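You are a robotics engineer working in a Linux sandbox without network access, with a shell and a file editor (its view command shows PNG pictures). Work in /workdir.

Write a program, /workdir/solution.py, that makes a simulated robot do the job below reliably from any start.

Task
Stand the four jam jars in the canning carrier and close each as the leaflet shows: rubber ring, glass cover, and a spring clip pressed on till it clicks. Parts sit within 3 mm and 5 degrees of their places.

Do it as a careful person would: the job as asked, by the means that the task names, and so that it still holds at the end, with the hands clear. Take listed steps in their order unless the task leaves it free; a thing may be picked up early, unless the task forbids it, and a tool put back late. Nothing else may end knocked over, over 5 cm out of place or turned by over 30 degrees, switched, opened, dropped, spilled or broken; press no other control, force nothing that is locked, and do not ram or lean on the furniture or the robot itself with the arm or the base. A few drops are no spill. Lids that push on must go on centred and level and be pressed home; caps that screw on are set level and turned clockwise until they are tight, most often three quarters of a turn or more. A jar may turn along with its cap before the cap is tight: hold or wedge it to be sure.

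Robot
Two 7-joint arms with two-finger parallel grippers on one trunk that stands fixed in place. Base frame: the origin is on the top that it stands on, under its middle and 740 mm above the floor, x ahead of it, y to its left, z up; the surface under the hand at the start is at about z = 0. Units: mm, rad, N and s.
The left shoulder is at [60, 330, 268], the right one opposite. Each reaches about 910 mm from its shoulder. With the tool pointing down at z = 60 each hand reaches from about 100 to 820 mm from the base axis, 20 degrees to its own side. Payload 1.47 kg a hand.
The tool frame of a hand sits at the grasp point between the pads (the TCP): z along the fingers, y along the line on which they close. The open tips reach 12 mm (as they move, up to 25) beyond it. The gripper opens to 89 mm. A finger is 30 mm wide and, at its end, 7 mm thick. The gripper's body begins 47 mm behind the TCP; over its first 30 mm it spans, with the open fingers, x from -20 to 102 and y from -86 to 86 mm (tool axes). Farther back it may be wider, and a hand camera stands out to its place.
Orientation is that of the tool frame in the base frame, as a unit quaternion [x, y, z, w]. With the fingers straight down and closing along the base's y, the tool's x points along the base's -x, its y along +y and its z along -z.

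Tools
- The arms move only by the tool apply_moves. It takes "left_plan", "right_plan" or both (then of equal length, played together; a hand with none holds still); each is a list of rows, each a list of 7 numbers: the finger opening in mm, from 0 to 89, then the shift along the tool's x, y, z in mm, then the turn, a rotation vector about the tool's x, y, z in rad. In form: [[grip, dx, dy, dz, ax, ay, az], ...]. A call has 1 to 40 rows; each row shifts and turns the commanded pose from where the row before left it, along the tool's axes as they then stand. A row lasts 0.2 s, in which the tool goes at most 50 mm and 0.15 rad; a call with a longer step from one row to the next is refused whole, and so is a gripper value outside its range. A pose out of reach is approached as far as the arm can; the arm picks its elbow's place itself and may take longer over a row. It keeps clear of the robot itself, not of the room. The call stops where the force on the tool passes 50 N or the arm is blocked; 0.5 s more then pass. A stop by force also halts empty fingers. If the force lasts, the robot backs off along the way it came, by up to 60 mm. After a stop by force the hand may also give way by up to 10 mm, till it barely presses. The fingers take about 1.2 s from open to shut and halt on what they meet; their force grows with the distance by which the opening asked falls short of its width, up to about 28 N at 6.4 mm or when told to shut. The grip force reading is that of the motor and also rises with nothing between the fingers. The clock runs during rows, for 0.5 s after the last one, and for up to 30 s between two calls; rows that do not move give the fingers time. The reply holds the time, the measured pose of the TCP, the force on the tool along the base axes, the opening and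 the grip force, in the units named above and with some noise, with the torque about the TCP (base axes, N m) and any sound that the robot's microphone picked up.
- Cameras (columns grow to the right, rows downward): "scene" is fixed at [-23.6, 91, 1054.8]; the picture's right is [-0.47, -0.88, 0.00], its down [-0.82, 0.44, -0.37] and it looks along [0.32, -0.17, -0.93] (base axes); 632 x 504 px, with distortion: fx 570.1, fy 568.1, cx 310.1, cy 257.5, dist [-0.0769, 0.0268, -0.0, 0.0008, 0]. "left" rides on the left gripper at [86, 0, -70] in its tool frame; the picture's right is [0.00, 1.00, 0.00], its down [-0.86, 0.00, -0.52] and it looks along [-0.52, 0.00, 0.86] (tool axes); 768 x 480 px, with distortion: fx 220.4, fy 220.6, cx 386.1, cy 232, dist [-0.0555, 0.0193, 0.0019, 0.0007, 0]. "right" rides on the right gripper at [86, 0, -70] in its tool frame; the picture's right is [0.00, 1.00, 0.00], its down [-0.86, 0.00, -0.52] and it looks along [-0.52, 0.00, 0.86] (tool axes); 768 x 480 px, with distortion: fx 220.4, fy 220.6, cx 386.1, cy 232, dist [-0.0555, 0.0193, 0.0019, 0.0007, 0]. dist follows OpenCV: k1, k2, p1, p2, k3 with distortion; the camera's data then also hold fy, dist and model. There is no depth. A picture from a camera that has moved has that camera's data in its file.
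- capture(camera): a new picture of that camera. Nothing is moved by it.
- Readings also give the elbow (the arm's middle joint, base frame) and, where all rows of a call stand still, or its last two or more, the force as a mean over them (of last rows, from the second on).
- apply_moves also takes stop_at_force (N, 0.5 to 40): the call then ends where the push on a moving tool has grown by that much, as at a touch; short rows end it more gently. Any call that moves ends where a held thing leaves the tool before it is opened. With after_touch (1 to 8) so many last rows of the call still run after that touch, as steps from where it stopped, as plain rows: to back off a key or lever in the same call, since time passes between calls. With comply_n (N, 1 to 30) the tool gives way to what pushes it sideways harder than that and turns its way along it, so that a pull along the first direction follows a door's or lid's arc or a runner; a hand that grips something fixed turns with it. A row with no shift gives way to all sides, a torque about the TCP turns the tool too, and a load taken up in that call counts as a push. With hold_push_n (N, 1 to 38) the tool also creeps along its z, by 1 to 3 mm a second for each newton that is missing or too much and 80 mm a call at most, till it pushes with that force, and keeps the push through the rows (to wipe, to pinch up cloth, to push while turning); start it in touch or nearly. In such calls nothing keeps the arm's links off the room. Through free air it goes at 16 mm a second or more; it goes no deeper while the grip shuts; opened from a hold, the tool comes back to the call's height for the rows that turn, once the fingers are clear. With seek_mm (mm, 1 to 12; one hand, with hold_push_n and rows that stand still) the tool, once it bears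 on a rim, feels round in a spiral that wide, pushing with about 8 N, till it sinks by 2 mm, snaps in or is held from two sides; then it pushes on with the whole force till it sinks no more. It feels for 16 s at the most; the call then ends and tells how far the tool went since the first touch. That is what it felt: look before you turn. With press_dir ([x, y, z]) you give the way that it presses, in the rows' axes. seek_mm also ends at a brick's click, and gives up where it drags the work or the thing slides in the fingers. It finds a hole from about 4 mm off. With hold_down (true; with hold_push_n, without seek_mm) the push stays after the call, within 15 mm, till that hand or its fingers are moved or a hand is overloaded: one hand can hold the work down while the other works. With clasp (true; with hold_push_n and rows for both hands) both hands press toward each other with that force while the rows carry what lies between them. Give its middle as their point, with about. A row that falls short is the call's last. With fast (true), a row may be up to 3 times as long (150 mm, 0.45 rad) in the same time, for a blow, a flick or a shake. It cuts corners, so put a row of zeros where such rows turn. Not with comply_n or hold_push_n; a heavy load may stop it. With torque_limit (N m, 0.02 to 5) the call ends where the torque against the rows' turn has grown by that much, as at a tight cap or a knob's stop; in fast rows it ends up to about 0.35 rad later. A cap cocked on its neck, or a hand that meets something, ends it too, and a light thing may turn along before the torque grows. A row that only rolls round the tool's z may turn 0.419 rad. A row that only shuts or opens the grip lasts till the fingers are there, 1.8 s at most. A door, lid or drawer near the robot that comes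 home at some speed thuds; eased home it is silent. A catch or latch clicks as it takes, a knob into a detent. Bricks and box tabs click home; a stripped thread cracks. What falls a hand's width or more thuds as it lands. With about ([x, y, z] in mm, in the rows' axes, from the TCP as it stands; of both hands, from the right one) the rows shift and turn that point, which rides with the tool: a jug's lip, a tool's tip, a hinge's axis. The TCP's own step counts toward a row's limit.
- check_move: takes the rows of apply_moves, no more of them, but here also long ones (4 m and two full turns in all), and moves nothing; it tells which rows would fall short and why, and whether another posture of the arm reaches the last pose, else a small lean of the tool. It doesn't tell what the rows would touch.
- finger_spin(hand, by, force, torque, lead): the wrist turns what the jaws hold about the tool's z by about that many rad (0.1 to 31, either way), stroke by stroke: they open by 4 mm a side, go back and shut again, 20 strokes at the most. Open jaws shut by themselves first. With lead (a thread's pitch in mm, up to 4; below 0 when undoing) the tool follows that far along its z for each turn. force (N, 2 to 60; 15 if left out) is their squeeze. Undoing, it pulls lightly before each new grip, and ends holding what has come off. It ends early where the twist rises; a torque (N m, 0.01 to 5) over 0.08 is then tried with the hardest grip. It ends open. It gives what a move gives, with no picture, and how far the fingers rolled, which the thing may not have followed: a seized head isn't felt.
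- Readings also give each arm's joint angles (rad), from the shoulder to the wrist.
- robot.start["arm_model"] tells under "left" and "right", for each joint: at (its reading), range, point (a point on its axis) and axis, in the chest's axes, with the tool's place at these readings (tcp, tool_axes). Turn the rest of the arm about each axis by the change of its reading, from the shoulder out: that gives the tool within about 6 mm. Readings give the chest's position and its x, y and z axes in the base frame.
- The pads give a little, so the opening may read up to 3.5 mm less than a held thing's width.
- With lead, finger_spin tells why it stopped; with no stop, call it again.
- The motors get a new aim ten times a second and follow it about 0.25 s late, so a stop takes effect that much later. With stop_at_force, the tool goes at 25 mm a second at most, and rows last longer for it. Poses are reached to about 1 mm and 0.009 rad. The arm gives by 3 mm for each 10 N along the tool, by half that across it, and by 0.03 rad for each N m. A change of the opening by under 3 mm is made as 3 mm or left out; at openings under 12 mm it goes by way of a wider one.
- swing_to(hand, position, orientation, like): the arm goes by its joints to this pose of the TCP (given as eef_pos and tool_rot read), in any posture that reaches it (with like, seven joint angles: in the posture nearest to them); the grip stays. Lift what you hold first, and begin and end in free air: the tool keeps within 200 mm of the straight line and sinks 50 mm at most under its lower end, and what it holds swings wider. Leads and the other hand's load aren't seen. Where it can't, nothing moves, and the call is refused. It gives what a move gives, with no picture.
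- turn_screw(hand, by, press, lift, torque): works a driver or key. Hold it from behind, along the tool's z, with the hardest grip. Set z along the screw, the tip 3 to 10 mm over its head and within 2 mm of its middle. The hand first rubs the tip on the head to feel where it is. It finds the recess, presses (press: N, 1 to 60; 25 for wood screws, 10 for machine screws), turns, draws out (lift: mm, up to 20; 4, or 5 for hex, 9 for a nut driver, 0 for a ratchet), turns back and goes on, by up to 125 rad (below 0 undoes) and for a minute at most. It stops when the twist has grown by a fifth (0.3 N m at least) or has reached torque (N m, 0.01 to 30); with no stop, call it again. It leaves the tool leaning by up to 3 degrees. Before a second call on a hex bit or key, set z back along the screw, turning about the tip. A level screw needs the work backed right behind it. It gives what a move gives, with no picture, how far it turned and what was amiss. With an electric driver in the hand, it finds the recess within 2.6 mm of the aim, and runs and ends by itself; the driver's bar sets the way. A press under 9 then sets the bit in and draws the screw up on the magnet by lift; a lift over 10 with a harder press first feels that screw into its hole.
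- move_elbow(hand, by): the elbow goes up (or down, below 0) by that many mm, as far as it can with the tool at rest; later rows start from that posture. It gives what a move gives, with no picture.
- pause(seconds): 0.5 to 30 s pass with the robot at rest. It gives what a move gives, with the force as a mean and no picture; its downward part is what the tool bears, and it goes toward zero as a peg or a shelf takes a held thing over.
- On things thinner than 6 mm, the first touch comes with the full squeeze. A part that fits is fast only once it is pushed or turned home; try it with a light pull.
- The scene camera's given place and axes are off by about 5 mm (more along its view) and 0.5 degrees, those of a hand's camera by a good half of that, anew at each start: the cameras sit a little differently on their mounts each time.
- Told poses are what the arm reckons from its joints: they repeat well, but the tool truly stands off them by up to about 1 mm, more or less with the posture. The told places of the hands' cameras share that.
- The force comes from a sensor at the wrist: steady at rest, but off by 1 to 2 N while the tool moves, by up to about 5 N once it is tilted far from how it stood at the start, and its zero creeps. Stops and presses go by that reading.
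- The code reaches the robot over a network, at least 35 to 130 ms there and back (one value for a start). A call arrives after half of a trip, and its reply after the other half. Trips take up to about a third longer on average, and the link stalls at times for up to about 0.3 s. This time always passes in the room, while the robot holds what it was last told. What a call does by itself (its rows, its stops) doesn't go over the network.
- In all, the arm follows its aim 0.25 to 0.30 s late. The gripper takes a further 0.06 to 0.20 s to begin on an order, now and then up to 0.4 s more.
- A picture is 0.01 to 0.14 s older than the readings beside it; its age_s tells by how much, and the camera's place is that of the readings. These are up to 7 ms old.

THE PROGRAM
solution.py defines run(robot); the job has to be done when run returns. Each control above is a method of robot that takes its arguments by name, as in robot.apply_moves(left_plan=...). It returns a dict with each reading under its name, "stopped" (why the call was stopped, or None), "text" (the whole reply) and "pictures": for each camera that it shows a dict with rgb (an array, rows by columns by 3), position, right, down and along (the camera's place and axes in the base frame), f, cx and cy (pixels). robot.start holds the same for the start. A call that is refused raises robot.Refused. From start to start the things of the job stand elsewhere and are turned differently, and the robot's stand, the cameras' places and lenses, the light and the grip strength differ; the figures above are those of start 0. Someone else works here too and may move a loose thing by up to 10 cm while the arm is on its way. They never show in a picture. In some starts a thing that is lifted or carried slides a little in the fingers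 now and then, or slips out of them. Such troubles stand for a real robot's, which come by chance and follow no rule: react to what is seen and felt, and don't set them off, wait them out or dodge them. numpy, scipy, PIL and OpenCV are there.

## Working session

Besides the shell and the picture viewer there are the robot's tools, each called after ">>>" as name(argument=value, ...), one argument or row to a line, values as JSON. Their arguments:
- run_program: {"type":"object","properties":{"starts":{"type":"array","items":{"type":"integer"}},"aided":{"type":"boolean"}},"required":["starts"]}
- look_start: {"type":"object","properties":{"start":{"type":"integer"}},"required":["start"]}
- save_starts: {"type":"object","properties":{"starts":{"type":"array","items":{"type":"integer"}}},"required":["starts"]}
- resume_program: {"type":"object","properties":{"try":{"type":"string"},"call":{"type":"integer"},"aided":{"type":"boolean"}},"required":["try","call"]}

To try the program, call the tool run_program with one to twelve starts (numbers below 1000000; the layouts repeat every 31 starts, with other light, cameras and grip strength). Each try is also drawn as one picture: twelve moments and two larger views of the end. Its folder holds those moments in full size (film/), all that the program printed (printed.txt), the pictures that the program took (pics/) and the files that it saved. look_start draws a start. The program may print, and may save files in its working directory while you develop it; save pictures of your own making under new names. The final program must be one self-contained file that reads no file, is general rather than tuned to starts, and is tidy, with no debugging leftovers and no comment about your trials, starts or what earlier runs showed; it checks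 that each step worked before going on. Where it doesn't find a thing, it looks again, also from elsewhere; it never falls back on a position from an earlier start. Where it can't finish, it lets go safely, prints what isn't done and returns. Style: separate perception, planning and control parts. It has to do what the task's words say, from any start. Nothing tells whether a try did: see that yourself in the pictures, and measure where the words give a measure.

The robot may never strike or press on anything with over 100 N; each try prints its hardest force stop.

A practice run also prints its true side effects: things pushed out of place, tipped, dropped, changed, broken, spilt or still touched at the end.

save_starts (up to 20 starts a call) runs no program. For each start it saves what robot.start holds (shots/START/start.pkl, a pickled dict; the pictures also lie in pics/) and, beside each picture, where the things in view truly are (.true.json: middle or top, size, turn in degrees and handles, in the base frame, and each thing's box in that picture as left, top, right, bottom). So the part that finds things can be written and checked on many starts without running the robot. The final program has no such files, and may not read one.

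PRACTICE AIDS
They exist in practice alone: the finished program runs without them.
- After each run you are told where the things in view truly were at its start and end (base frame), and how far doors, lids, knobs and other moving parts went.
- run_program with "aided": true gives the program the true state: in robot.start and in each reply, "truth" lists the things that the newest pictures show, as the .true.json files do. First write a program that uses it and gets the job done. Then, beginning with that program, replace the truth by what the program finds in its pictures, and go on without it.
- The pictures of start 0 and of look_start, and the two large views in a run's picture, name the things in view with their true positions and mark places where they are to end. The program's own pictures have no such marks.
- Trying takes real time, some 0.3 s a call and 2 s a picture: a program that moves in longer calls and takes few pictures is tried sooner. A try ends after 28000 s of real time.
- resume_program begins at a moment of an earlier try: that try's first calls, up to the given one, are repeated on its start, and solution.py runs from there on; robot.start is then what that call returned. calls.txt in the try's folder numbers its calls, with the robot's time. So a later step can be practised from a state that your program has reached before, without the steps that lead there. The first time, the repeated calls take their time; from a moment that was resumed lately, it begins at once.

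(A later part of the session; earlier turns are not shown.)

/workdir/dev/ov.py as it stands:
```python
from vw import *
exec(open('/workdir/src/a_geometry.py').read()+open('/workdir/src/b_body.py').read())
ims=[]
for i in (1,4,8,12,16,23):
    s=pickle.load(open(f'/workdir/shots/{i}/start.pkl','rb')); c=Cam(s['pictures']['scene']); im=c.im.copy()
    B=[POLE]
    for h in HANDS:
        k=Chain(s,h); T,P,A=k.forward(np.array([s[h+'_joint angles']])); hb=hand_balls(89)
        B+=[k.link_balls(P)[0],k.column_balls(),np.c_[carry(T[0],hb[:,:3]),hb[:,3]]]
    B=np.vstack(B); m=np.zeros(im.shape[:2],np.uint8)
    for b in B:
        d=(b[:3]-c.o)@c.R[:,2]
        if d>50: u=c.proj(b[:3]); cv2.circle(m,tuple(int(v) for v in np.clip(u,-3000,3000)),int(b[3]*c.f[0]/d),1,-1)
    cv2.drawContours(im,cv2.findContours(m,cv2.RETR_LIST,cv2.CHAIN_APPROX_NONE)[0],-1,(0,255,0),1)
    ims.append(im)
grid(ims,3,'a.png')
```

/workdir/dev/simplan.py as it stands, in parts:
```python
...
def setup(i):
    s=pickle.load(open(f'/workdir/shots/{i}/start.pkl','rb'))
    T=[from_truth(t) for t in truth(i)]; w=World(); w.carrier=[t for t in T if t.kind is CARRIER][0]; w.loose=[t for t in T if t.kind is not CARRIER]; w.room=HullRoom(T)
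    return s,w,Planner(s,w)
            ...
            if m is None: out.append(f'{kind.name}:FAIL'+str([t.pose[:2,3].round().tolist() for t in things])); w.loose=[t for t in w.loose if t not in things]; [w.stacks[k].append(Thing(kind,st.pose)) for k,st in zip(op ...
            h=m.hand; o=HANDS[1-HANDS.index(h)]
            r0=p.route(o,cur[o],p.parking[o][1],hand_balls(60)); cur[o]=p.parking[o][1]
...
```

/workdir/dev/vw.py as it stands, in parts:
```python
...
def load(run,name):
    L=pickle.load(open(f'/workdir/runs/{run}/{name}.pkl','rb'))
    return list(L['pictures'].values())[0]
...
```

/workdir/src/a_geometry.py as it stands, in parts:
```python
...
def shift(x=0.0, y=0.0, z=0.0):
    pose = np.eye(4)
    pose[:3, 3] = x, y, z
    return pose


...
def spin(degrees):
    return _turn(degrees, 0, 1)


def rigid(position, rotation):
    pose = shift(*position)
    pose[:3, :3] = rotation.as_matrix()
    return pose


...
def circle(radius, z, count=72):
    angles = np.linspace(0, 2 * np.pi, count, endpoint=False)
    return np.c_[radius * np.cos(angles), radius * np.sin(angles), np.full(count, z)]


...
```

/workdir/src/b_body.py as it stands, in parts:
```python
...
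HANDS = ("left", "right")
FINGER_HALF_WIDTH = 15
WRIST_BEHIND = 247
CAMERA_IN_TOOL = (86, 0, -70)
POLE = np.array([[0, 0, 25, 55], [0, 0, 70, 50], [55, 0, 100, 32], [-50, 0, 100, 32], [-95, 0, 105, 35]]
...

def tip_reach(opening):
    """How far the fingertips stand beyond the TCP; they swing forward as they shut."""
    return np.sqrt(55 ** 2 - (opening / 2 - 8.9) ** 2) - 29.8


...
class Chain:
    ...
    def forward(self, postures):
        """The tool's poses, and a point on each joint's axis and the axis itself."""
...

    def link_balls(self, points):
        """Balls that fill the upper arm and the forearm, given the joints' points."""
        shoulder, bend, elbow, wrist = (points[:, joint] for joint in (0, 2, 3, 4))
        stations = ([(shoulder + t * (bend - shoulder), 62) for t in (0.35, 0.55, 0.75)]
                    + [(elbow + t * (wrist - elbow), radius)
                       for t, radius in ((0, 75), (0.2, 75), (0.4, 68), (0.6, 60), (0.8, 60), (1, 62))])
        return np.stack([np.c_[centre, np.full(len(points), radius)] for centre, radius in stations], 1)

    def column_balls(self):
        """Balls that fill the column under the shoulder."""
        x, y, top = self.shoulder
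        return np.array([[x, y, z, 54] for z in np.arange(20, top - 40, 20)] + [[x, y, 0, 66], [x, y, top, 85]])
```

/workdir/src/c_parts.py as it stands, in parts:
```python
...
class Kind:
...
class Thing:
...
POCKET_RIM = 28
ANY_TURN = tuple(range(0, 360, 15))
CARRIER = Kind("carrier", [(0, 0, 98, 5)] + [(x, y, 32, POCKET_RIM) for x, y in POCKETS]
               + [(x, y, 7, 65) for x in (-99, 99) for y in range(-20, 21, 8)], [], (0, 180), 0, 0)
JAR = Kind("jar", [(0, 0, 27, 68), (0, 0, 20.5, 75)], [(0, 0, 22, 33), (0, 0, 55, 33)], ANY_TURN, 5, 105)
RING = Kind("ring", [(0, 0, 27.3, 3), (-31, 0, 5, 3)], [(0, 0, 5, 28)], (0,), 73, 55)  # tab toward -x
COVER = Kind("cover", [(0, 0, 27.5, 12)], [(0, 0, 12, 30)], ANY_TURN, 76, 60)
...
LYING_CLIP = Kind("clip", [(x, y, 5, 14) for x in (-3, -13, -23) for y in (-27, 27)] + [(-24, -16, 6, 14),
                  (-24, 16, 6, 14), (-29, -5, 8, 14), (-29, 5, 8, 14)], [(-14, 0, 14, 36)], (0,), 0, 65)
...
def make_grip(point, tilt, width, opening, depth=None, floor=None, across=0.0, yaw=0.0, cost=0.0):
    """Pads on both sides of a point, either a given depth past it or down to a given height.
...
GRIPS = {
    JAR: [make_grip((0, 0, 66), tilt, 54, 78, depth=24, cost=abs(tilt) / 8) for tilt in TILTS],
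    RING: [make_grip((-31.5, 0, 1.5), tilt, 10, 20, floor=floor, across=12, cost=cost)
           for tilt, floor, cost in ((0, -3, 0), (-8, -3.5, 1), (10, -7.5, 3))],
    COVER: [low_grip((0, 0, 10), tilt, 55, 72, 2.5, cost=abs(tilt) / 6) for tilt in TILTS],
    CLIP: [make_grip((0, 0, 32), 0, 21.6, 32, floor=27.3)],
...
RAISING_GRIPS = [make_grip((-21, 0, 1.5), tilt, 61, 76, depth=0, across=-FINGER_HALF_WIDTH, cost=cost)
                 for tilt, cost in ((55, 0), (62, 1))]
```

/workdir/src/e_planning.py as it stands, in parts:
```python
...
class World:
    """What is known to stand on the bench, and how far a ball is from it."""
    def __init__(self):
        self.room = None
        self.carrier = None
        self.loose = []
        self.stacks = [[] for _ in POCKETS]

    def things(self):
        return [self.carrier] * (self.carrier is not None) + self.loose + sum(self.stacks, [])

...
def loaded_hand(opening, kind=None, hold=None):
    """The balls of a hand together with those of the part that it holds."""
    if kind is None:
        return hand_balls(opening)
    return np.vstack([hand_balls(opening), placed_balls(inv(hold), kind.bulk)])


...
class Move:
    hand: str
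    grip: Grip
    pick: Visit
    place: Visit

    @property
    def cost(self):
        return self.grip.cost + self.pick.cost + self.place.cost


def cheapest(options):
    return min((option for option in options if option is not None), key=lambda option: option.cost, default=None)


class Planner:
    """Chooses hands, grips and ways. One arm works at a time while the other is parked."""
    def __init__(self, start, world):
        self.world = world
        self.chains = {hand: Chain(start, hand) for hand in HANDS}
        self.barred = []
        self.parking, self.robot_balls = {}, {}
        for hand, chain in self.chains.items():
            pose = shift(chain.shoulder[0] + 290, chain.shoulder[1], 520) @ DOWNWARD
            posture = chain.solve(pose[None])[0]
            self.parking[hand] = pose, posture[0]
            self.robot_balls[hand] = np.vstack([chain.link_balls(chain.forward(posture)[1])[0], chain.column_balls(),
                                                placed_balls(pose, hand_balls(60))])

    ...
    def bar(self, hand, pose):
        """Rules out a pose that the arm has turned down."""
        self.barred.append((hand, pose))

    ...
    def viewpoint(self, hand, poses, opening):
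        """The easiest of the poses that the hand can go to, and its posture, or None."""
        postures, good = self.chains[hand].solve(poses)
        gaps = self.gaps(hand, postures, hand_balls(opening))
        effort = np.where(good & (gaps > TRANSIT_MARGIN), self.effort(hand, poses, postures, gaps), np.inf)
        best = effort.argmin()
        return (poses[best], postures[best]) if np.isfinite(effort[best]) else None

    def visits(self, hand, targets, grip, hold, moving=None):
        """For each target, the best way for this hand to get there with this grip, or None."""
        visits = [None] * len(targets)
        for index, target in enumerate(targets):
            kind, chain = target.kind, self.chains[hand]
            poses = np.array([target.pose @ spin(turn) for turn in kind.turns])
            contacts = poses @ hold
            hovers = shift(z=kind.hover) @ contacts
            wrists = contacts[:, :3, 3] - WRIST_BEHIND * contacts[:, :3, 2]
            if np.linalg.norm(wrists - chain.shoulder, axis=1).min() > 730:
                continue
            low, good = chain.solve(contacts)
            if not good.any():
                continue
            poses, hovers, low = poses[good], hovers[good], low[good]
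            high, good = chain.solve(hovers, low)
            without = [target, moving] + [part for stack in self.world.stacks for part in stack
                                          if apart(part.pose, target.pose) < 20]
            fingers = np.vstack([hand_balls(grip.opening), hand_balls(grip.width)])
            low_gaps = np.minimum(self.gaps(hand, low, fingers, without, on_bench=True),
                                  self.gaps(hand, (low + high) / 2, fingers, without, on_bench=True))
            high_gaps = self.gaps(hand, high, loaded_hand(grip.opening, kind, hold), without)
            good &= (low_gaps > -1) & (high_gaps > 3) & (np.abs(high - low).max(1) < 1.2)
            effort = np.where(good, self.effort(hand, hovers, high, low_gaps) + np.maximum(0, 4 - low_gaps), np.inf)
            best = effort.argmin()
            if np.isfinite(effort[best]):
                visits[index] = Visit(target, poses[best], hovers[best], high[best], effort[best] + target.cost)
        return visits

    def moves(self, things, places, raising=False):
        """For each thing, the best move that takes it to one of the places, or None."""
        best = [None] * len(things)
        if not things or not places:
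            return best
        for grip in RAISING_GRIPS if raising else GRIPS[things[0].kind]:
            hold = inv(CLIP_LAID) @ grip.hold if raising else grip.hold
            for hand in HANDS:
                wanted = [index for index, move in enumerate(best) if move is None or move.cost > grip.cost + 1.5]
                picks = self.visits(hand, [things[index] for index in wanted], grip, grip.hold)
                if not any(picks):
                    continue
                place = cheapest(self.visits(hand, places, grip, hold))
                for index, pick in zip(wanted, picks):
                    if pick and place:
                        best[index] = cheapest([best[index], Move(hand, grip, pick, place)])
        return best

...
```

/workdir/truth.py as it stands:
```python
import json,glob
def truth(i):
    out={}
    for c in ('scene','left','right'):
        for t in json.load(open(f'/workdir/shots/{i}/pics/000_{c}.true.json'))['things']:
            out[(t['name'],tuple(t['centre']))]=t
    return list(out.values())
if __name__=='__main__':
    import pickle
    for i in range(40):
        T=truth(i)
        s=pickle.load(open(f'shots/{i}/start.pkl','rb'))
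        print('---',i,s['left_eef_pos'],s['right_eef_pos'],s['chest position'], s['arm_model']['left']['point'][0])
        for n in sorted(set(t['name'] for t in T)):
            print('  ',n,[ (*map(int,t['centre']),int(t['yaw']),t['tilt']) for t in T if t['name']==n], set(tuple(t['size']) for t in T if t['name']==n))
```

View /workdir/view/a.png

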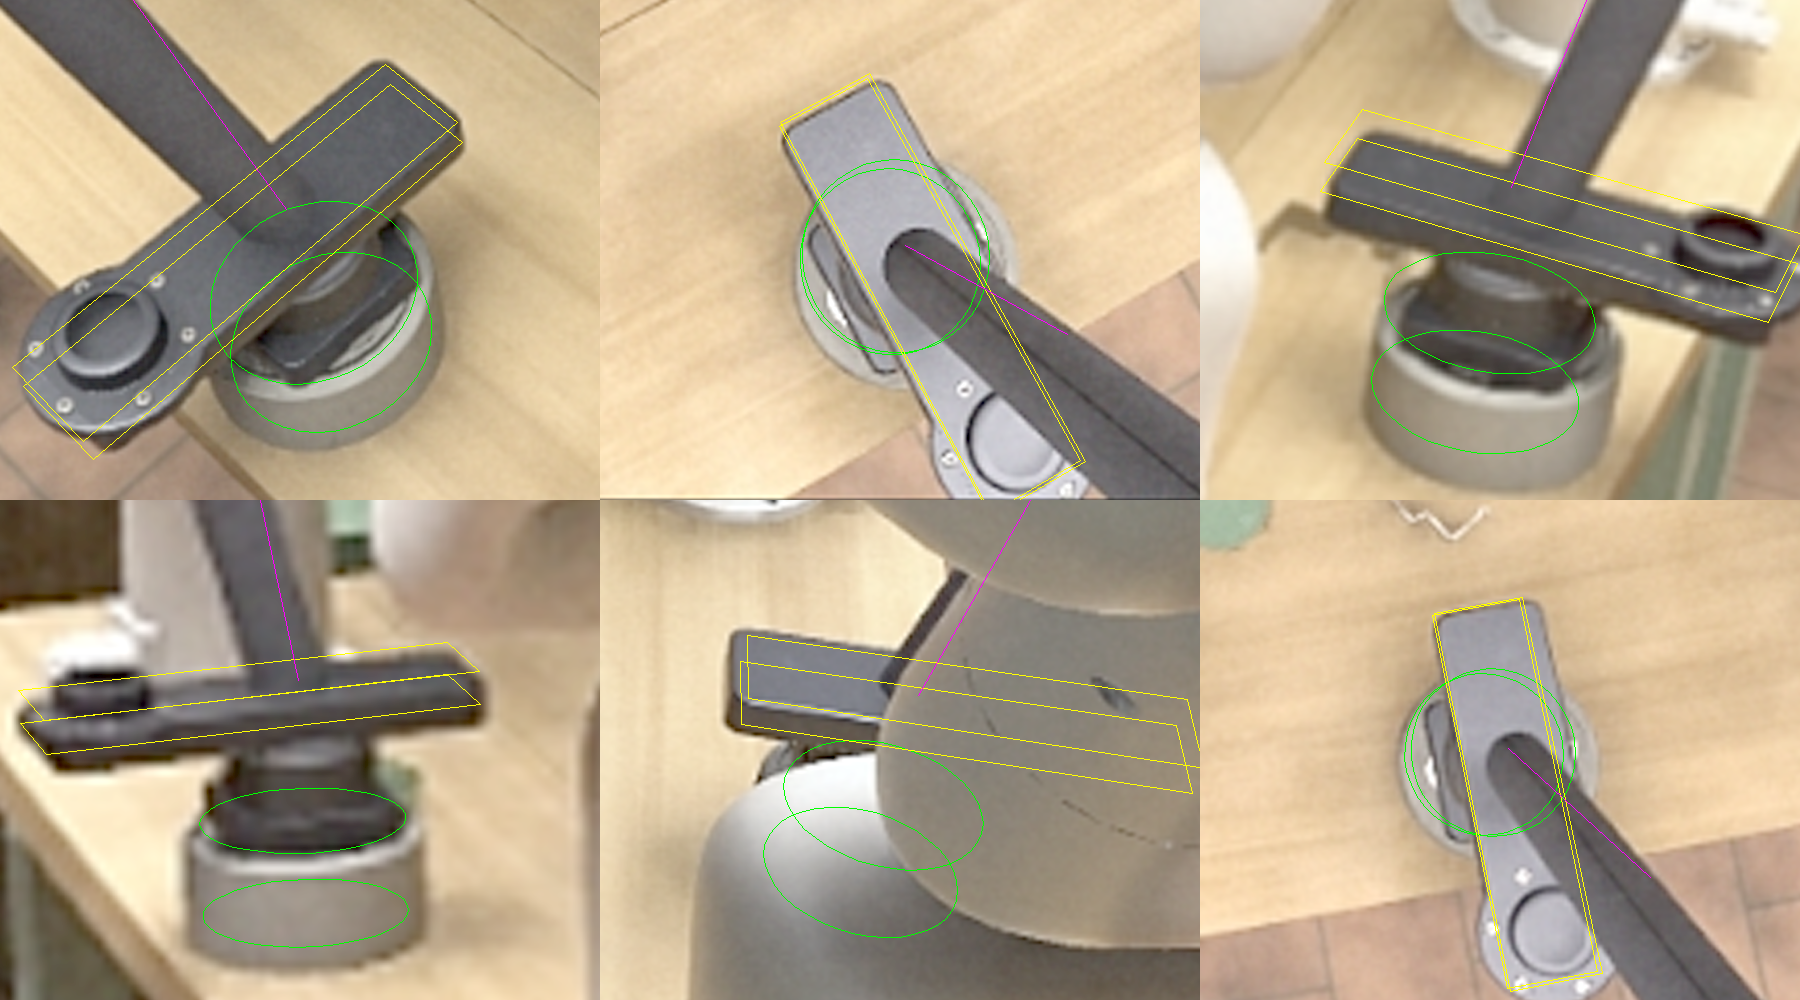

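```bash
cd /workdir/src; python3 - <<'E'
s=open('b_body.py').read()
a=s.index("CAMERA_IN_TOOL"); b=s.index("def tip_reach")
s=s[:a]+'''# The camera pole between the arms, as balls (x, y, z, radius): clamp, plate and rod.
POLE = np.array([(x, y, 22, 22) for x, y, _ in circle(29, 0, 10)] + [(0, 0, 55, 40), (-85, 0, 95, 35)]
                + [(x, y, 89, 14) for x in range(-58, 63, 20) for y in (-12, 12)]
                + [(-5 - 0.22 * min(z - 100, 650), 0, z, 26) for z in range(110, 1000, 30)], float)


'''+s[b:]
open('b_body.py','w').write(s)
s=open('c_parts.py').read()
s=s.replace('''    RING: [make_grip((-31.5, 0, 1.5), tilt, 10, 20, floor=floor, across=12, cost=cost)
           for tilt, floor, cost in ((0, -3, 0), (-8, -3.5, 1), (10, -7.5, 3))],
''','''    RING: [make_grip((-28.2, 0, 3), tilt, 10, 20, floor=floor, across=FINGER_HALF_WIDTH, cost=cost)
           for tilt, floor, cost in ((-8, -3.5, 0), (0, -3, 1), (-20, -3.5, 3), (10, -7.5, 4), (-32, -3.5, 6))],
''')
s=s.replace('''ANY_TURN = tuple''','''RACK_TOP = 15
ANY_TURN = tuple''')
s=s.replace('''JAR = Kind(''','''RACK = Kind("rack", [(x, y, 4, RACK_TOP) for x in (-11, 11) for y in range(-42, 43, 7)], [], (0,), 0, 0)  # under a ring
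JAR = Kind(''')
open('c_parts.py','w').write(s)
s=open('e_planning.py').read()
s=s.replace('''        self.loose = []
''','''        self.rack = []
        self.loose = []
''').replace("(self.carrier is not None) + self.loose","(self.carrier is not None) + self.rack + self.loose")
s=s.replace("        self.barred = []\n","        self.barred = []\n        self.working = None\n")
s=s.replace("cheapest([best[index], Move(hand, grip, pick, place)])","cheapest([best[index], Move(hand, grip, pick, place, cost)])")
s=s.replace("                    if pick and place:\n","                    if pick and place:\n                        cost = grip.cost + pick.cost + place.cost + (hand != self.working)\n")
s=s.replace('''    place: Visit

    @property
    def cost(self):
        return self.grip.cost + self.pick.cost + self.place.cost
''','''    place: Visit
    cost: float
''')
s=s.replace("move.cost > grip.cost + 1.5]","move.cost > grip.cost + 2]")
s=s.replace("def visits(self, hand, targets, grip, hold, moving=None):","def visits(self, hand, targets, grip, hold):").replace("without = [target, moving] + [part for stack in self.world.stacks for part in stack\n                                          if apart","without = [target] + [part for stack in self.world.stacks for part in stack\n                                  if apart")
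open('e_planning.py','w').write(s)
E
cat > f_control.py <<'E'

# ======================================================================================
# Control
# ======================================================================================

class Trouble(Exception):
    """A step did not go as planned; it may be tried again after a fresh look."""


class Arm:
    """The motions and readings of one arm."""

    def __init__(self, robot, hand, planner):
        self.robot, self.hand, self.planner = robot, hand, planner
        self.reading = robot.start
        self.opening = min(self.width, 88.0)
        self.kind = self.hold = None  # what the hand holds, and how
        self.camera = HandCamera(robot.start["pictures"][hand], self.pose)

    def _read(self, name):
        return np.array(self.reading[f"{self.hand}_{name}"], float)

    @property
    def pose(self):
        return rigid(self._read("eef_pos"), Rotation.from_quat(self._read("tool_rot")))

    @property
    def posture(self):
        return self._read("joint angles")

    @property
    def width(self):
        return float(self._read("grip_width"))

    @property
    def force(self):
        return self._read("contact_force")

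    def _play(self, rows, **options):
        """Plays the rows and tells whether they were stopped."""
        for first in range(0, len(rows), 40):
            self.reading = self.robot.apply_moves(**{f"{self.hand}_plan": rows[first:first + 40]}, **options)
            if self.reading["stopped"]:
                return True
        return False

    def glide(self, goal, step=25.0, touch=None):
        """Goes straight to the goal, or until the push grows by touch; tells whether it was stopped."""
        way = inv(self.pose) @ goal
        turn = Rotation.from_matrix(way[:3, :3]).as_rotvec()
        count = int(max(np.linalg.norm(way[:3, 3]) / step, np.linalg.norm(turn) / 0.1)) + 1
        rows = [[self.opening, *Rotation.from_rotvec(-turn * row / count).apply(way[:3, 3] / count).tolist(),
                 *(turn / count).tolist()] for row in range(count)]
        return self._play(rows, **({"stop_at_force": touch} if touch else {}))

    def reach(self, goal, tolerance=0.5):
        """Goes to a goal in free air and takes out what is left of the error."""
        for _ in range(3):
            if self.glide(goal):
                raise Trouble("the hand met something on its way")
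            miss = np.linalg.norm(self.pose[:3, 3] - goal[:3, 3])
            if miss < tolerance:
                return
        if miss > 3:
            self.planner.bar(self.hand, goal)
            raise Trouble("the arm fell short of its goal")

    def fingers(self, opening):
        self.opening = float(opening)
        self._play([[self.opening, 0, 0, 0, 0, 0, 0]] * 2)

    def travel(self, pose, posture):
        """Swings to a pose along a free way."""
        chain = self.planner.chains[self.hand]
        upright = self.hold[2, :3] if self.kind is JAR else None
        balls = loaded_hand(self.width, self.kind, self.hold)
        route = self.planner.route(self.hand, self.posture, posture, balls, upright)
        if route is None:
            self.planner.bar(self.hand, pose)
            raise Trouble("there is no free way for the arm")
        stations = np.vstack([np.linspace(a, b, int(np.abs(b - a)[:4].max() / 1.1) + 2)[1:]
                              for a, b in zip(route, route[1:])])
        for tool, station in zip([*chain.forward(stations)[0][:-1], pose], stations):
            try:
                self.reading = self.robot.swing_to(
                    hand=self.hand, position=tool[:3, 3].tolist(), like=station.tolist(),
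                    orientation=Rotation.from_matrix(tool[:3, :3]).as_quat().tolist())
            except self.robot.Refused as refusal:
                self.planner.bar(self.hand, pose)
                raise Trouble(f"the arm refused a swing ({refusal})") from refusal
            if self.reading["stopped"]:
                self.planner.bar(self.hand, pose)
                raise Trouble("the arm was stopped in a swing")

    def look(self):
        picture = self.robot.capture(camera=self.hand)["pictures"][self.hand]
        return View(picture, self.camera, self.width)

E
cat > d_perception.py <<'E'
class HandCamera:
    def __init__(s,*a): pass
class View:
    def __init__(s,*a): pass
E
cat > /workdir/dev/hooks.py <<'E'

# ---- development hooks ----
import os, pickle, time, sys, json, builtins, traceback
_log=open('log.txt','w'); _t0=time.time(); _REC=[]; TRUTH={}
def log(*a):
    _log.write(' '.join(str(np.round(x,2).tolist()) if isinstance(x,(np.ndarray,float,np.floating)) else str(x) for x in a)+'\n'); _log.flush()
class Spy:
    "records the calls and keeps the truth"
    def __init__(s,r): s.r=r; s.start=r.start; s.Refused=r.Refused; s.n=0; s.state=r.start; s.tag=''; s.truth=r.start.get('truth')
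    def __getattr__(s,name):
        f=getattr(s.r,name)
        def g(**k):
            s.n+=1
            try: L=f(**k)
            except s.Refused as e: log(s.n,name,'REFUSED',e); raise
            if name=='capture':
                s.truth=L.get('truth'); _REC.append(dict(n=s.n,cam=k['camera'],tag=s.tag,truth=s.truth,state={a:b for a,b in s.state.items() if a not in('pictures','arm_model','truth','text')}))
                pickle.dump(_REC,open('rec.pkl','wb')); log(s.n,'capture',k['camera'],s.tag)
            elif 't' in L:
                s.state=L; h=k.get('hand') or ('left' if 'left_plan' in k else 'right')
                x=''
                if name=='swing_to': x=f"dq {np.abs(np.array(L[h+'_joint angles'])-k['like']).max():.2f} q {L[h+'_joint angles']}"
                log(s.n,name[:5],h[0],L[h+'_eef_pos'],'F',L[h+'_contact_force'],'w',L[h+'_grip_width'],L[h+'_gripper_force'],'t',L['t'],round(time.time()-_t0),x,('STOP '+L['stopped'][:70]) if L['stopped'] else '',L.get('heard',''))
            return L
        return g
def from_truth(t):
    x,y,z=t['centre']; n=t['name']; a=t['yaw']; z0=t['foot_top_z'][0]
    if 'carrier' in n: return Thing(CARRIER,shift(x,y)@spin(a))
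    if 'jar' in n: return Thing(JAR,shift(x,y,z0))
    if 'cover' in n: return Thing(COVER,shift(x,y,z0))
    if 'sealing' in n: return Thing(RING,shift(x,y,z0)@spin(a+90)@shift(4))
    if 'clip' in n: return Thing(LYING_CLIP,shift(x,y,0)@spin(a+90)@shift(18.5))
class HullRoom:
    def __init__(s,things,m=200):
        pts=np.array([t.pose[:2,3] for t in things]+[(60,330),(60,-330),(-200,330),(-200,-330)],np.float32)
        from scipy.spatial import ConvexHull
        s.m=m; s.eq=ConvexHull(pts).equations; s.rings=np.array([t.pose[:2,3] for t in things if t.kind is RING])
    def gaps(s,b): return s.m-(b[...,:2]@s.eq[:,:2].T+s.eq[:,2]).max(-1)-b[...,3]
    def bare_around(s,p): return np.minimum(40-(p@s.eq[:,:2].T+s.eq[:,2]).max(-1), np.abs(p[:,None]-s.rings).max(-1).min(1)-42)
def start_number(): return int(os.getcwd().split('start')[-1])
def shots_truth(i):
    out={}
    for c in ('scene','left','right'):
        for t in json.load(open(f'/workdir/shots/{i%31}/pics/000_{c}.true.json'))['things']: out[(t['name'],tuple(t['centre']))]=t
    return list(out.values())
E
cat > /workdir/dev/collect.py <<'E'
SURVEY=[(380,90,175),(380,290,-150),(380,290,-90),(320,290,-35),(330,200,15),(350,60,30)]
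def run(robot):
    robot=Spy(robot); w=World(); p=Planner(robot.start,w); arms={h:Arm(robot,h,p) for h in HANDS}
    def use(h):
        o=HANDS[1-HANDS.index(h)]
        if p.working!=h: arms[o].travel(*p.parking[o])
        p.working=h; return arms[h]
    def shot(a,tag): robot.tag=tag; a._play([[a.opening,0,0,0,0,0,0]]); a.look()
    seen={}
    def note():
        for t in robot.truth or []: seen[(t['name'],tuple(t['centre']))]=t
    for h,sg in zip(HANDS,(1,-1)):
        a=use(h)
        for x,y,yaw in SURVEY:
            v=p.viewpoint(h,(shift(x,sg*y,330)@spin(sg*yaw)@DOWNWARD)[None],88)
            if v is None: log('no viewpoint',x,y,yaw); continue
            a.travel(*v); shot(a,'survey'); note()
    T=[from_truth(t) for t in seen.values()]; T=[t for t in T if t]
    w.carrier=[t for t in T if t.kind is CARRIER][0]; w.loose=[t for t in T if t.kind is not CARRIER]; w.room=HullRoom(T,150)
    rng=np.random.default_rng(start_number())
    def calib(h):
        a=use(h); c=w.carrier.pose[:2,3]; d=c-p.chains[h].shoulder[:2]; az=np.degrees(np.arctan2(d[1],d[0])); r=np.linalg.norm(d)
        for yaw in (100,0,-100):
            for back in (0,50,100,150):
                e=d/r*(np.clip(r,330,640)-r-back*np.sign(r-400))
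                v=p.viewpoint(h,(shift(*(c+e),160)@spin(az+yaw)@shift(-45)@DOWNWARD)[None],88)
                if v: a.travel(*v); shot(a,'calib'); break
            else: log('no calib view',h,yaw)
    def close(h):
        a=use(h); o=HANDS[1-HANDS.index(h)]
        for kind,n in ((LYING_CLIP,4),(RING,1),(COVER,1),(JAR,1)):
            for t in [t for t in w.loose if t.kind is kind and t not in did]:
                if n==0: break
                gs=GRIPS[kind]
                got=[(g,p.visits(h,[t],g,g.hold)[0]) for g in gs]; got=[(g.cost+v.cost,i,v) for i,(g,v) in enumerate(got) if v]
                if not got or (min(got)[0]>5 and h=='right'): continue
                vs=[min(got)[2]]
                if kind is LYING_CLIP:
                    g=RAISING_GRIPS[0]; v=p.visits(h,[t],g,g.hold)[0]
                    if v and rng.random()<0.5: vs.append(v)
                for v in vs:
                    try: a.travel(v.hover,v.posture); shot(a,'hover '+kind.name+' %d %d'%tuple(t.pose[:2,3]))
                    except Trouble as e: log('TROUBLE',e)
                did.append(t); n-=1
    did=[]
    try:
        calib('right'); close('right'); calib('left'); close('left')
    except Trouble as e: log('TROUBLE',e)
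E
cat > /workdir/build.sh <<'E'
#!/bin/bash
# usage: build.sh [extra dev files]  -> solution.py
cd /workdir; cat src/[a-z]_*.py "$@" > solution.py; python3 -m pyflakes solution.py 2>/dev/null | grep -v hooks | head; python3 -m py_compile solution.py
E
chmod +x /workdir/build.sh; cd /workdir; ./build.sh dev/hooks.py dev/collect.py; cd dev; sed -i 's/^    T=\[from_truth(t) for t in truth(i)\]; w=World();/    T=[from_truth(t) for t in truth(i)]; w=World(); w.rack=[Thing(RACK,shift(*t.pose[:2,3])@spin(heading(t.pose))) for t in T if t.kind is RING];/; s/h=m.hand; o=/h=p.working=m.hand; o=/' simplan.py; (timeout 550 python3 simplan.py 6 11 12 17 > /tmp/a.txt 2>&1 &  timeout 550 python3 simplan.py 28 30 22 0 > /tmp/b.txt 2>&1; wait); cat /tmp/a.txt /tmp/b.txt
```

```text
6 jaL' jaL jaL jaL riR-20'' riR-20 riR-8 riR-32 coR coR coL' cover:FAIL[[105.0, 31.0]] clR55> clL clR55> clL clR> clL55>!' clR 29
11 jaL' jaL jaR' jaR riR-20 riR-20' riR-8 riR-8' coR' coR coR coR' clR55> clR clR>' clR55>'' clR clip:FAIL[[181.0, -312.0]] 26
12 jaR jaL jaL jaL riR-20' riR-20' riR-8 riR-8 coR coR coR clL55>' clR clR55> clR clR> clR55> clR 27
17 jaL jaL jaL jaR-15 riR-20 riR-20' riR-8 riR-20' coR coR coR coR'' clR> clR55>' clR clL> clR55>' clL' clL-15>b' clL55>'' clL 61
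28 jaL jaL jaL jaL riL-20 riL-20 riL-8 riL-8 coL coL coL' coR' clR> clR55> clR' clR-30>b clR55>' clR' clip:FAIL[[111.0, -60.0]] 37
30 jaR jaR jaL jaL-30!! riL-20' riL-20 riL-8 riR-32 coR coR coR coL' clL55>' clL clL55> clL clR55>'' clL 18
22 jaL jaL jaL jaL-15 riR-20' riR-20 riR-20 riR-20 coR coR coL' coL' clR55> clL clR>'' clR55> clR clR-15> clL55>'' clL' 36
0 jaL jaL jaL jaR'' riR-20' riR-20' riR-8' riR-8' coR coR coR coL clR> clL55> clR clR> clR55> clR clR-30> clR55>'' clR 48
```

>>> run_program(
  starts=[0,16],
  aided=true,
)

```text
start 0: the program ran to its end; ended at 105 s after 88 calls; force stops 0; side effects: none; picture: runs/011_start0/film.png
truly, at the start (base frame, mm): canning carrier middle [243.0, -74.0, 33.0], turned -159.0 degrees; fresh jam jar middle [265.0, 118.0, 38.0], turned 5.0 degrees; rubber sealing ring middle [283.0, -255.0, 17.0], turned -89.0 degrees; glass cover middle [437.0, 281.0, 6.0], turned -44.0 degrees; fresh jam jar middle [274.0, 322.0, 38.0], turned -41.0 degrees; rubber sealing ring middle [280.0, -345.0, 17.0], turned -90.0 degrees; glass cover middle [427.0, 92.0, 6.0], turned 97.0 degrees; fresh jam jar middle [309.0, 222.0, 38.0], turned -119.0 degrees; rubber sealing ring middle [370.0, -255.0, 17.0], turned -90.0 degrees; glass cover middle [413.0, 176.0, 6.0], turned -179.0 degrees; fresh jam jar middle [511.0, -142.0, 38.0], turned 75.0 degrees; rubber sealing ring middle [370.0, -345.0, 17.0], turned -90.0 degrees; glass cover middle [445.0, -19.0, 6.0], turned -130.0 degrees; spring clip middle [232.0, -527.0, 7.0], turned 44.0 degrees; spring clip middle [168.0, -359.0, 7.0], turned -150.0 degrees; spring clip middle [508.0, -380.0, 7.0], turned 129.0 degrees
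truly, at the end (base frame, mm): canning carrier middle [243.0, -74.0, 33.0], turned -159.0 degrees; fresh jam jar middle [265.0, 118.0, 38.0], turned 5.0 degrees; rubber sealing ring middle [283.0, -255.0, 17.0], turned -89.0 degrees; glass cover middle [437.0, 281.0, 6.0], turned -44.0 degrees; fresh jam jar middle [274.0, 322.0, 38.0], turned -41.0 degrees; rubber sealing ring middle [280.0, -345.0, 17.0], turned -90.0 degrees; glass cover middle [427.0, 92.0, 6.0], turned 97.0 degrees; fresh jam jar middle [309.0, 222.0, 38.0], turned -119.0 degrees; rubber sealing ring middle [370.0, -255.0, 17.0], turned -90.0 degrees; glass cover middle [413.0, 176.0, 6.0], turned -179.0 degrees; fresh jam jar middle [511.0, -142.0, 38.0], turned 75.0 degrees; rubber sealing ring middle [370.0, -345.0, 17.0], turned -90.0 degrees; glass cover middle [445.0, -19.0, 6.0], turned -130.0 degrees; spring clip middle [232.0, -527.0, 7.0], turned 44.0 degrees; spring clip middle [168.0, -359.0, 7.0], turned -150.0 degrees; spring clip middle [508.0, -380.0, 7.0], turned 129.0 degrees

start 16: the program crashed; ended at 19 s after 15 calls; force stops 0; side effects: none; picture: runs/011_start16/film.png
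truly, at the start (base frame, mm): canning carrier middle [513.0, -192.0, 33.0], turned 46.0 degrees; fresh jam jar middle [19.0, -131.0, 38.0], turned -33.0 degrees; rubber sealing ring middle [721.0, -61.0, 17.0], turned 2.0 degrees; glass cover middle [383.0, 89.0, 6.0], turned 134.0 degrees; fresh jam jar middle [309.0, -129.0, 38.0], turned 129.0 degrees; rubber sealing ring middle [795.0, -62.0, 17.0], turned -2.0 degrees; glass cover middle [147.0, 91.0, 6.0], turned -27.0 degrees; fresh jam jar middle [269.0, 171.0, 38.0], turned 108.0 degrees; rubber sealing ring middle [714.0, 20.0, 17.0], turned -1.0 degrees; glass cover middle [281.0, 11.0, 6.0], turned -69.0 degrees; fresh jam jar middle [524.0, 80.0, 38.0], turned 94.0 degrees; rubber sealing ring middle [795.0, 21.0, 17.0], turned 0.0 degrees; glass cover middle [216.0, -283.0, 6.0], turned -142.0 degrees; spring clip middle [708.0, 119.0, 7.0], turned 176.0 degrees; spring clip middle [743.0, 222.0, 7.0], turned 177.0 degrees; spring clip middle [611.0, 80.0, 7.0], turned 155.0 degrees
truly, at the end (base frame, mm): canning carrier middle [513.0, -192.0, 33.0], turned 46.0 degrees; fresh jam jar middle [19.0, -131.0, 38.0], turned -33.0 degrees; rubber sealing ring middle [721.0, -61.0, 17.0], turned 2.0 degrees; glass cover middle [383.0, 89.0, 6.0], turned 134.0 degrees; fresh jam jar middle [309.0, -129.0, 38.0], turned 129.0 degrees; rubber sealing ring middle [795.0, -62.0, 17.0], turned -2.0 degrees; glass cover middle [147.0, 91.0, 6.0], turned -27.0 degrees; fresh jam jar middle [269.0, 171.0, 38.0], turned 108.0 degrees; rubber sealing ring middle [714.0, 20.0, 17.0], turned -1.0 degrees; glass cover middle [281.0, 11.0, 6.0], turned -69.0 degrees; fresh jam jar middle [524.0, 80.0, 38.0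], turned 94.0 degrees; rubber sealing ring middle [795.0, 21.0, 17.0], turned 0.0 degrees; glass cover middle [216.0, -283.0, 6.0], turned -142.0 degrees; spring clip middle [708.0, 119.0, 7.0], turned 176.0 degrees; spring clip middle [743.0, 222.0, 7.0], turned 177.0 degrees; spring clip middle [611.0, 80.0, 7.0], turned 155.0 degrees
Traceback (most recent call last):
  File "solution.py", line 680, in run
    a.travel(*v); shot(a,'survey'); note()
    ~~~~~~~~^^^^
  File "solution.py", line 613, in travel
    raise Trouble("the arm was stopped in a swing")
<run_path>.Trouble: the arm was stopped in a swing
```

```bash
cd /workdir/runs; ls; cut -c1-200 $(ls -d *start16 | tail -1)/log.txt | grep -v 'capture\| apply' | head -50
```

```text
003_start0
004_start0
005_start0
006_start0
007_start0
008_start0
009_start0
010_start0
011_start0
011_start16
1 swing r [428.5, -393.5, 428.8] F [0.0, 0.2, 0.1] w 88.7 0.0 t 2.4 4 dq 0.03 q [0.674, -0.463, -0.607, 1.819, -0.25, 1.639, -1.401]  
2 swing r [350.5, -330.0, 520.0] F [0.0, -0.1, -0.1] w 88.7 0.1 t 4.8 8 dq 0.00 q [-0.003, -0.408, 0.0, 1.566, 0.002, 1.983, 0.003]  
3 swing l [380.0, 89.7, 330.2] F [0.3, -0.3, -0.1] w 88.7 0.1 t 6.0 10 dq 0.03 q [0.609, -0.269, 0.03, 2.026, 0.009, 1.384, -2.592]  
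6 swing l [380.2, 290.0, 329.9] F [0.2, -0.3, 0.1] w 88.7 0.0 t 9.1 15 dq 0.03 q [0.157, -0.531, -0.024, 2.241, -0.012, 1.433, -2.48]  
9 swing l [380.0, 290.1, 329.6] F [0.1, 0.2, -0.1] w 88.7 0.0 t 12.8 20 dq 0.01 q [0.115, -0.531, 0.007, 2.241, 0.003, 1.433, -1.449]  
12 swing l [319.6, 289.9, 329.9] F [0.3, 0.0, -0.1] w 88.7 0.1 t 15.7 25 dq 0.01 q [0.152, -0.749, 0.003, 2.375, 0.0, 1.508, -0.454]  
15 swing l [330.7, 217.2, 331.0] F [0.1, 0.1, -0.1] w 88.7 0.1 t 18.6 30 dq 0.22 q [0.367, -0.634, 0.024, 2.306, 0.005, 1.471, 0.49] STOP stopped (left hand): the arm was blocked (forearm on something
```

```bash
cd /workdir/runs; tail -2 011_start16/log.txt; cat 011_start16/printed.txt | head -5 | cut -c1-400; ls 011_start16/film 011_start16/pics; cut -c1-220 011_start0/log.txt | grep -v capture | sed -n '1,8p;40,70p'
```

```text
14 capture left survey
15 swing l [330.7, 217.2, 331.0] F [0.1, 0.1, -0.1] w 88.7 0.1 t 18.6 30 dq 0.22 q [0.367, -0.634, 0.024, 2.306, 0.005, 1.471, 0.49] STOP stopped (left hand): the arm was blocked (forearm on something outside 
Traceback (most recent call last):
011_start16/film:
00_0s.png
01_0s.png
02_6s.png
03_6s.png
04_6s.png
05_13s.png
06_13s.png
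07_19s.png
08_19s.png
09_19s.png
10_19s.png
11_19s.png

011_start16/pics:
000_left.json
000_left.png
000_right.json
000_right.png
000_scene.json
000_scene.png
006_left.json
006_left.png
009_left.json
009_left.png
013_left.json
013_left.png
016_left.json
016_left.png
1 swing r [349.6, -330.3, 520.1] F [0.4, -0.2, 0.2] w 88.8 0.1 t 3.5 5 dq 0.01 q [0.009, -0.408, -0.007, 1.564, 0.0, 1.986, 0.002]  
2 swing l [380.6, 91.1, 330.1] F [-0.1, -0.1, 0.0] w 88.8 0.1 t 5.4 8 dq 0.00 q [0.648, -0.265, -0.005, 2.023, -0.003, 1.388, -2.583]  
3 apply l [379.9, 90.0, 329.7] F [-0.1, 0.0, -0.1] w 88.8 0.1 t 7.0 11   
5 swing l [380.0, 290.4, 329.9] F [-0.4, 0.1, -0.2] w 88.8 0.2 t 8.4 14 dq 0.02 q [0.106, -0.531, 0.012, 2.239, 0.007, 1.435, -2.498]  
6 apply l [379.8, 289.9, 330.1] F [0.0, -0.2, -0.1] w 88.8 0.1 t 9.2 15   
8 swing l [379.7, 289.9, 329.9] F [-0.1, -0.1, 0.0] w 88.8 0.0 t 11.2 19 dq 0.01 q [0.112, -0.531, 0.01, 2.239, 0.005, 1.436, -1.454]  
9 apply l [379.7, 289.9, 329.9] F [0.1, -0.1, 0.0] w 88.8 0.0 t 11.9 20   
11 swing l [319.9, 290.1, 329.5] F [-0.1, 0.0, 0.0] w 88.8 0.0 t 13.9 23 dq 0.01 q [0.155, -0.745, -0.005, 2.375, 0.002, 1.51, -0.456]  
57 apply r [246.7, -255.7, 93.2] F [0.1, -0.2, -0.2] w 88.8 0.1 t 66.4 105   
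59 swing r [432.4, -23.9, 163.0] F [0.3, -0.6, -0.1] w 88.8 0.1 t 69.1 110 dq 0.08 q [0.593, 0.07, 0.084, 2.173, 0.037, 0.831, 0.122]  
60 swing r [437.0, 280.7, 87.1] F [0.3, -0.8, -0.5] w 88.8 0.1 t 70.8 112 dq 0.03 q [0.995, 0.826, 0.03, 1.323, -0.014, 0.731, -0.028]  
61 apply r [437.3, 281.5, 87.6] F [0.3, -0.5, -0.1] w 88.8 0.0 t 72.4 115   
63 swing r [264.0, 117.9, 169.9] F [0.1, -0.3, 0.1] w 88.8 0.1 t 74.3 119 dq 0.08 q [1.065, 0.134, 0.084, 2.054, -0.017, 0.948, 0.11]  
64 apply r [264.3, 118.1, 169.6] F [0.0, -0.5, 0.0] w 88.8 0.0 t 75.1 120   
66 swing r [350.0, -330.6, 519.6] F [0.0, -0.5, -0.1] w 88.8 0.1 t 77.3 124 dq 0.00 q [-0.002, -0.408, 0.0, 1.566, 0.0, 1.986, 0.0]  
67 swing l [402.4, 84.5, 351.3] F [0.0, -0.4, -0.3] w 88.8 0.0 t 79.3 128 dq 0.03 q [0.595, -0.188, 0.023, 1.888, 0.009, 1.445, 0.916]  
68 swing l [206.1, -99.2, 159.8] F [-0.1, -0.1, -0.3] w 88.8 0.1 t 81.9 132 dq 0.14 q [1.1, 0.03, 0.143, 2.215, -0.002, 0.897, 1.84]  
69 apply l [206.0, -99.3, 159.8] F [-0.1, 0.0, -0.2] w 88.8 0.1 t 83.5 134   
71 swing l [224.5, -32.7, 159.7] F [-0.1, -0.1, -0.2] w 88.8 0.1 t 86.4 139 dq 0.08 q [1.065, -0.148, 0.08, 2.414, 0.016, 0.874, -0.014]  
72 apply l [224.6, -33.1, 160.0] F [-0.1, -0.1, -0.2] w 88.8 0.1 t 87.2 140   
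74 swing l [286.6, -62.5, 159.8] F [-0.1, -0.1, -0.1] w 88.8 0.0 t 90.0 144 dq 0.01 q [1.033, 0.028, 0.012, 2.215, 0.002, 0.899, -1.847]  
75 apply l [286.7, -62.8, 159.9] F [-0.1, -0.2, -0.2] w 88.8 0.0 t 90.8 146   
77 swing_to REFUSED it found no way there; nothing moved
TROUBLE the arm refused a swing (it found no way there; nothing moved)
78 swing l [294.0, -233.0, 153.4] F [-0.2, -0.2, -0.6] w 88.8 0.0 t 93.6 150 dq 0.02 q [1.134, 0.557, 0.028, 1.487, 0.051, 1.122, -0.297]  
79 swing l [243.3, -345.7, 93.3] F [-0.2, 0.0, -0.4] w 88.8 0.0 t 96.1 153 dq 0.06 q [1.281, 1.079, -0.044, 0.77, 0.175, 1.34, 1.215]  
80 apply l [243.4, -345.6, 93.5] F [-0.2, 0.2, -0.2] w 88.8 0.0 t 96.8 154   
82 swing l [422.5, -157.6, 104.8] F [-0.2, -0.1, -0.4] w 88.8 0.0 t 99.5 159 dq 0.02 q [0.913, 0.602, -0.003, 1.56, 0.079, 1.002, 0.637]  
83 swing l [426.5, 91.5, 84.6] F [-0.2, 0.0, -0.3] w 88.8 0.0 t 101.2 161 dq 0.06 q [0.637, 0.12, -0.059, 2.356, 0.009, 0.658, 0.045]  
84 apply l [427.0, 92.1, 84.4] F [-0.3, -0.1, -0.3] w 88.8 0.1 t 102.7 163   
86 swing l [273.2, 322.5, 169.4] F [-0.1, 0.1, -0.4] w 88.8 0.0 t 104.5 167 dq 0.01 q [0.084, -0.639, -0.003, 2.744, -0.047, 1.292, -0.159]  
87 apply l [273.5, 322.2, 169.3] F [-0.1, -0.2, -0.2] w 88.8 0.1 t 105.3 168   
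```

View /workdir/runs/011_start16/film.png

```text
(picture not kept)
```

```bash
cd /workdir/src; python3 - <<'E'
s=open('b_body.py').read()
a=s.index("    def link_balls"); b=s.index("    def column_balls")
s=s[:a]+'''    def link_balls(self, points, axes):
        """Balls that fill the upper arm and the forearm, whose motors sit to one side of the joints."""
        shoulder, bend, elbow, wrist = (points[:, joint] for joint in (0, 2, 3, 4))
        upper, back = bend - shoulder, elbow - bend
        crook = elbow - 77 * np.cross(axes[:, 3], axes[:, 4]) * self.sense
        stations = ([(shoulder + t * upper + side * axes[:, 1], 56) for t, side in ((0, 60), (0.25, 50), (0.45, 10))]
                    + [(shoulder + 0.65 * upper, 52), (shoulder + 0.82 * upper + 0.6 * back, 55), (elbow, 54),
                       (elbow + 52 * axes[:, 3], 54)]
                    + [(crook + t * (wrist - crook) + side * axes[:, 3], 52)
                       for t, side in ((0.1, 45), (0.25, 10), (0.45, 0), (0.65, 0))]
                    + [(wrist - 55 * axes[:, 4] + 35 * axes[:, 5], 55), (wrist + 35 * axes[:, 5], 55), (wrist, 55)])
        return np.stack([np.c_[centre, np.full(len(points), radius)] for centre, radius in stations], 1)

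'''+s[b:]
s=s.replace("[[x, y, 0, 66], [x, y, top, 85]]","[[x, y, 0, 66], [x, y, top, 62]]")
open('b_body.py','w').write(s)
E
cd /workdir/dev; sed -i 's/k.link_balls(P)/k.link_balls(P,A)/; s/for i in (1,4,8,12,16,23)/for i in (1,3,25,12,16,23)/' ov.py; python3 - <<'E'
s=open('/workdir/dev/ov.py').read()
s=s.replace("    ims.append(im)","    ims.append(im)\nfrom PIL import Image\nimport json\nfor n,h in (('016_left','left'),('013_left','left')):\n    pass")
E
python3 ov.py
```

```text
(no output)
```

View /workdir/view/a.png

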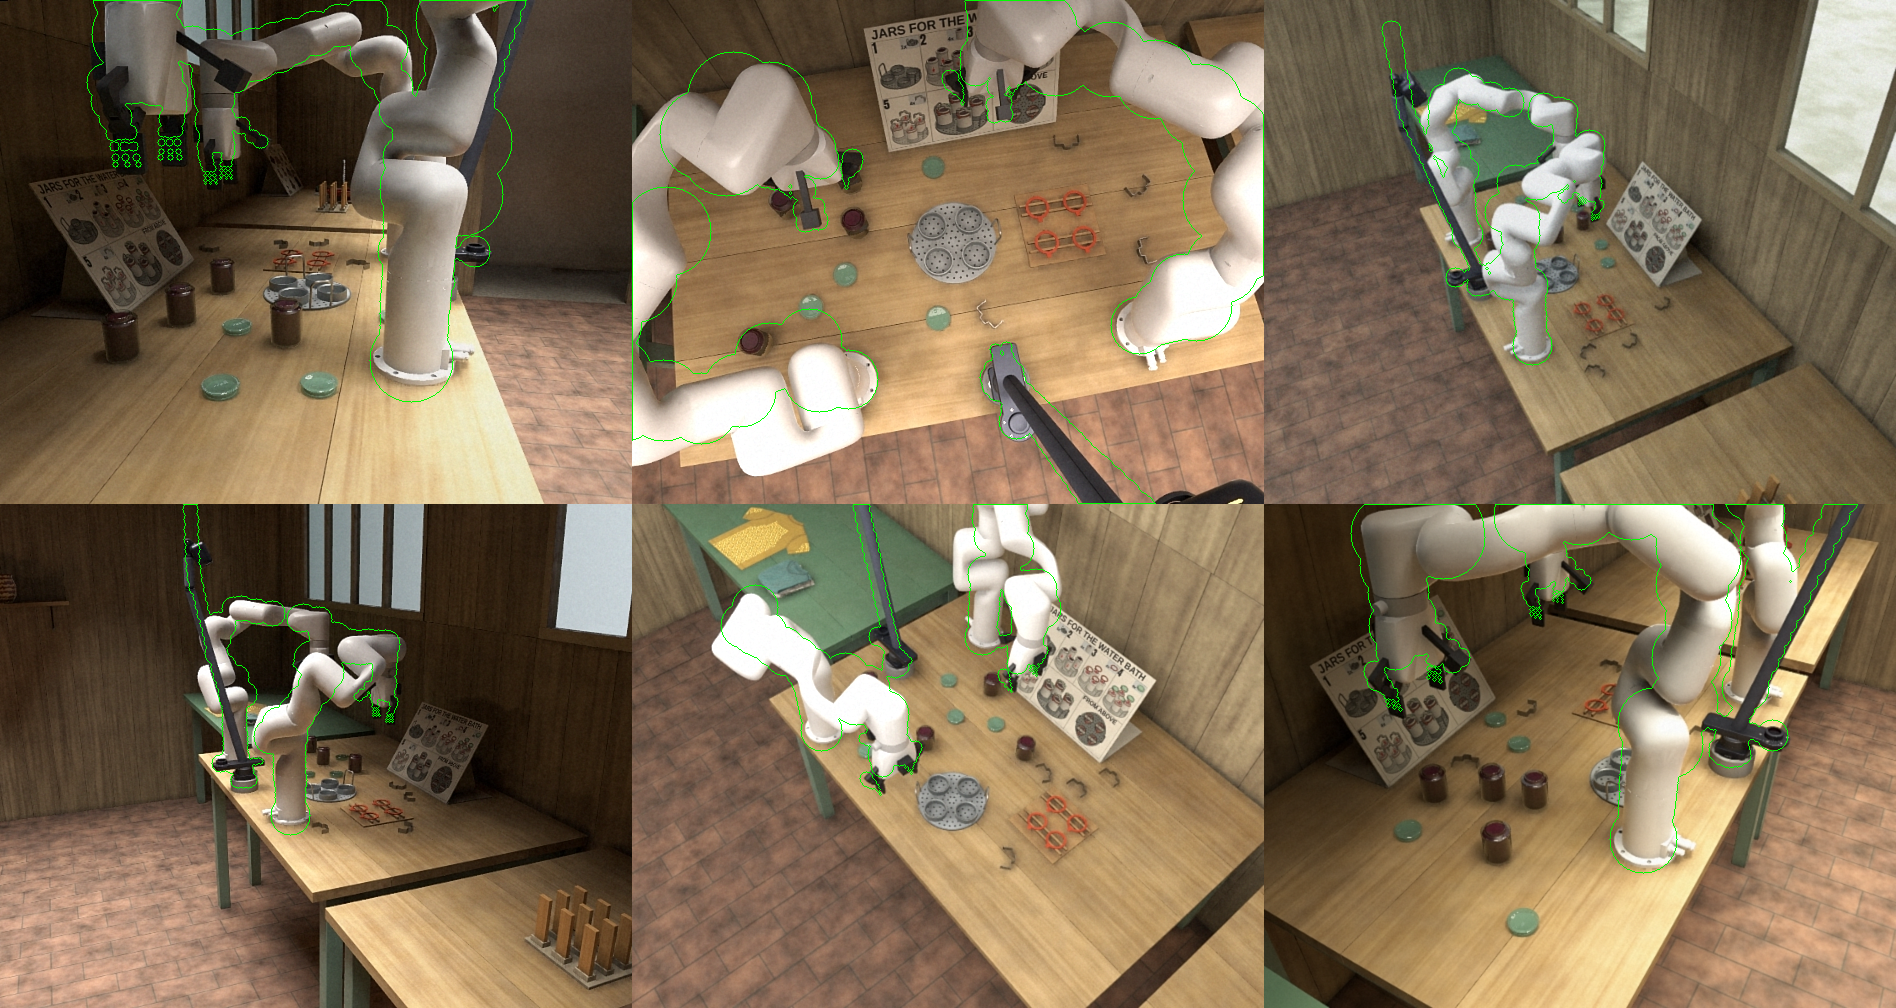

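```bash
cd /workdir/src; python3 - <<'E'
s=open('b_body.py').read()
a=s.index("    def link_balls"); b=s.index("    def column_balls")
s=s[:a]+'''    def link_balls(self, points, axes):
        """Balls that fill the upper arm and the forearm, whose motors sit to one side of the joints."""
        shoulder, bend, elbow, wrist = (points[:, joint] for joint in (0, 2, 3, 4))
        aside = axes * self.sense
        upper, fore = bend - shoulder, wrist - elbow
        centres = ([shoulder + t * upper + out * aside[:, 1] for t, out in ((0, 66), (0.25, 62), (0.45, 15), (0.65, 0))]
                   + [(shoulder + 0.7 * upper + elbow) / 2, elbow, elbow - 58 * aside[:, 3]]
                   + [wrist - back * aside[:, 4] for back in (0, 60, 120, 180)]
                   + [elbow + 0.25 * fore - 55 * aside[:, 3], wrist - 220 * aside[:, 4] - 15 * aside[:, 3]]
                   + [wrist - back * aside[:, 4] - 45 * aside[:, 5] for back in (0, 70)])
        return np.concatenate([np.stack(centres, 1), np.full((len(points), len(centres), 1), 57)], 2)

'''+s[b:]
open('b_body.py','w').write(s)
E
cd /workdir/dev; python3 ov.py; python3 -c "
import cv2;a=cv2.imread('/workdir/view/a.png');cv2.imwrite('/workdir/view/a.png',cv2.resize(a,None,fx=.8,fy=.8,interpolation=cv2.INTER_AREA))"
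```

```text
(no output)
```

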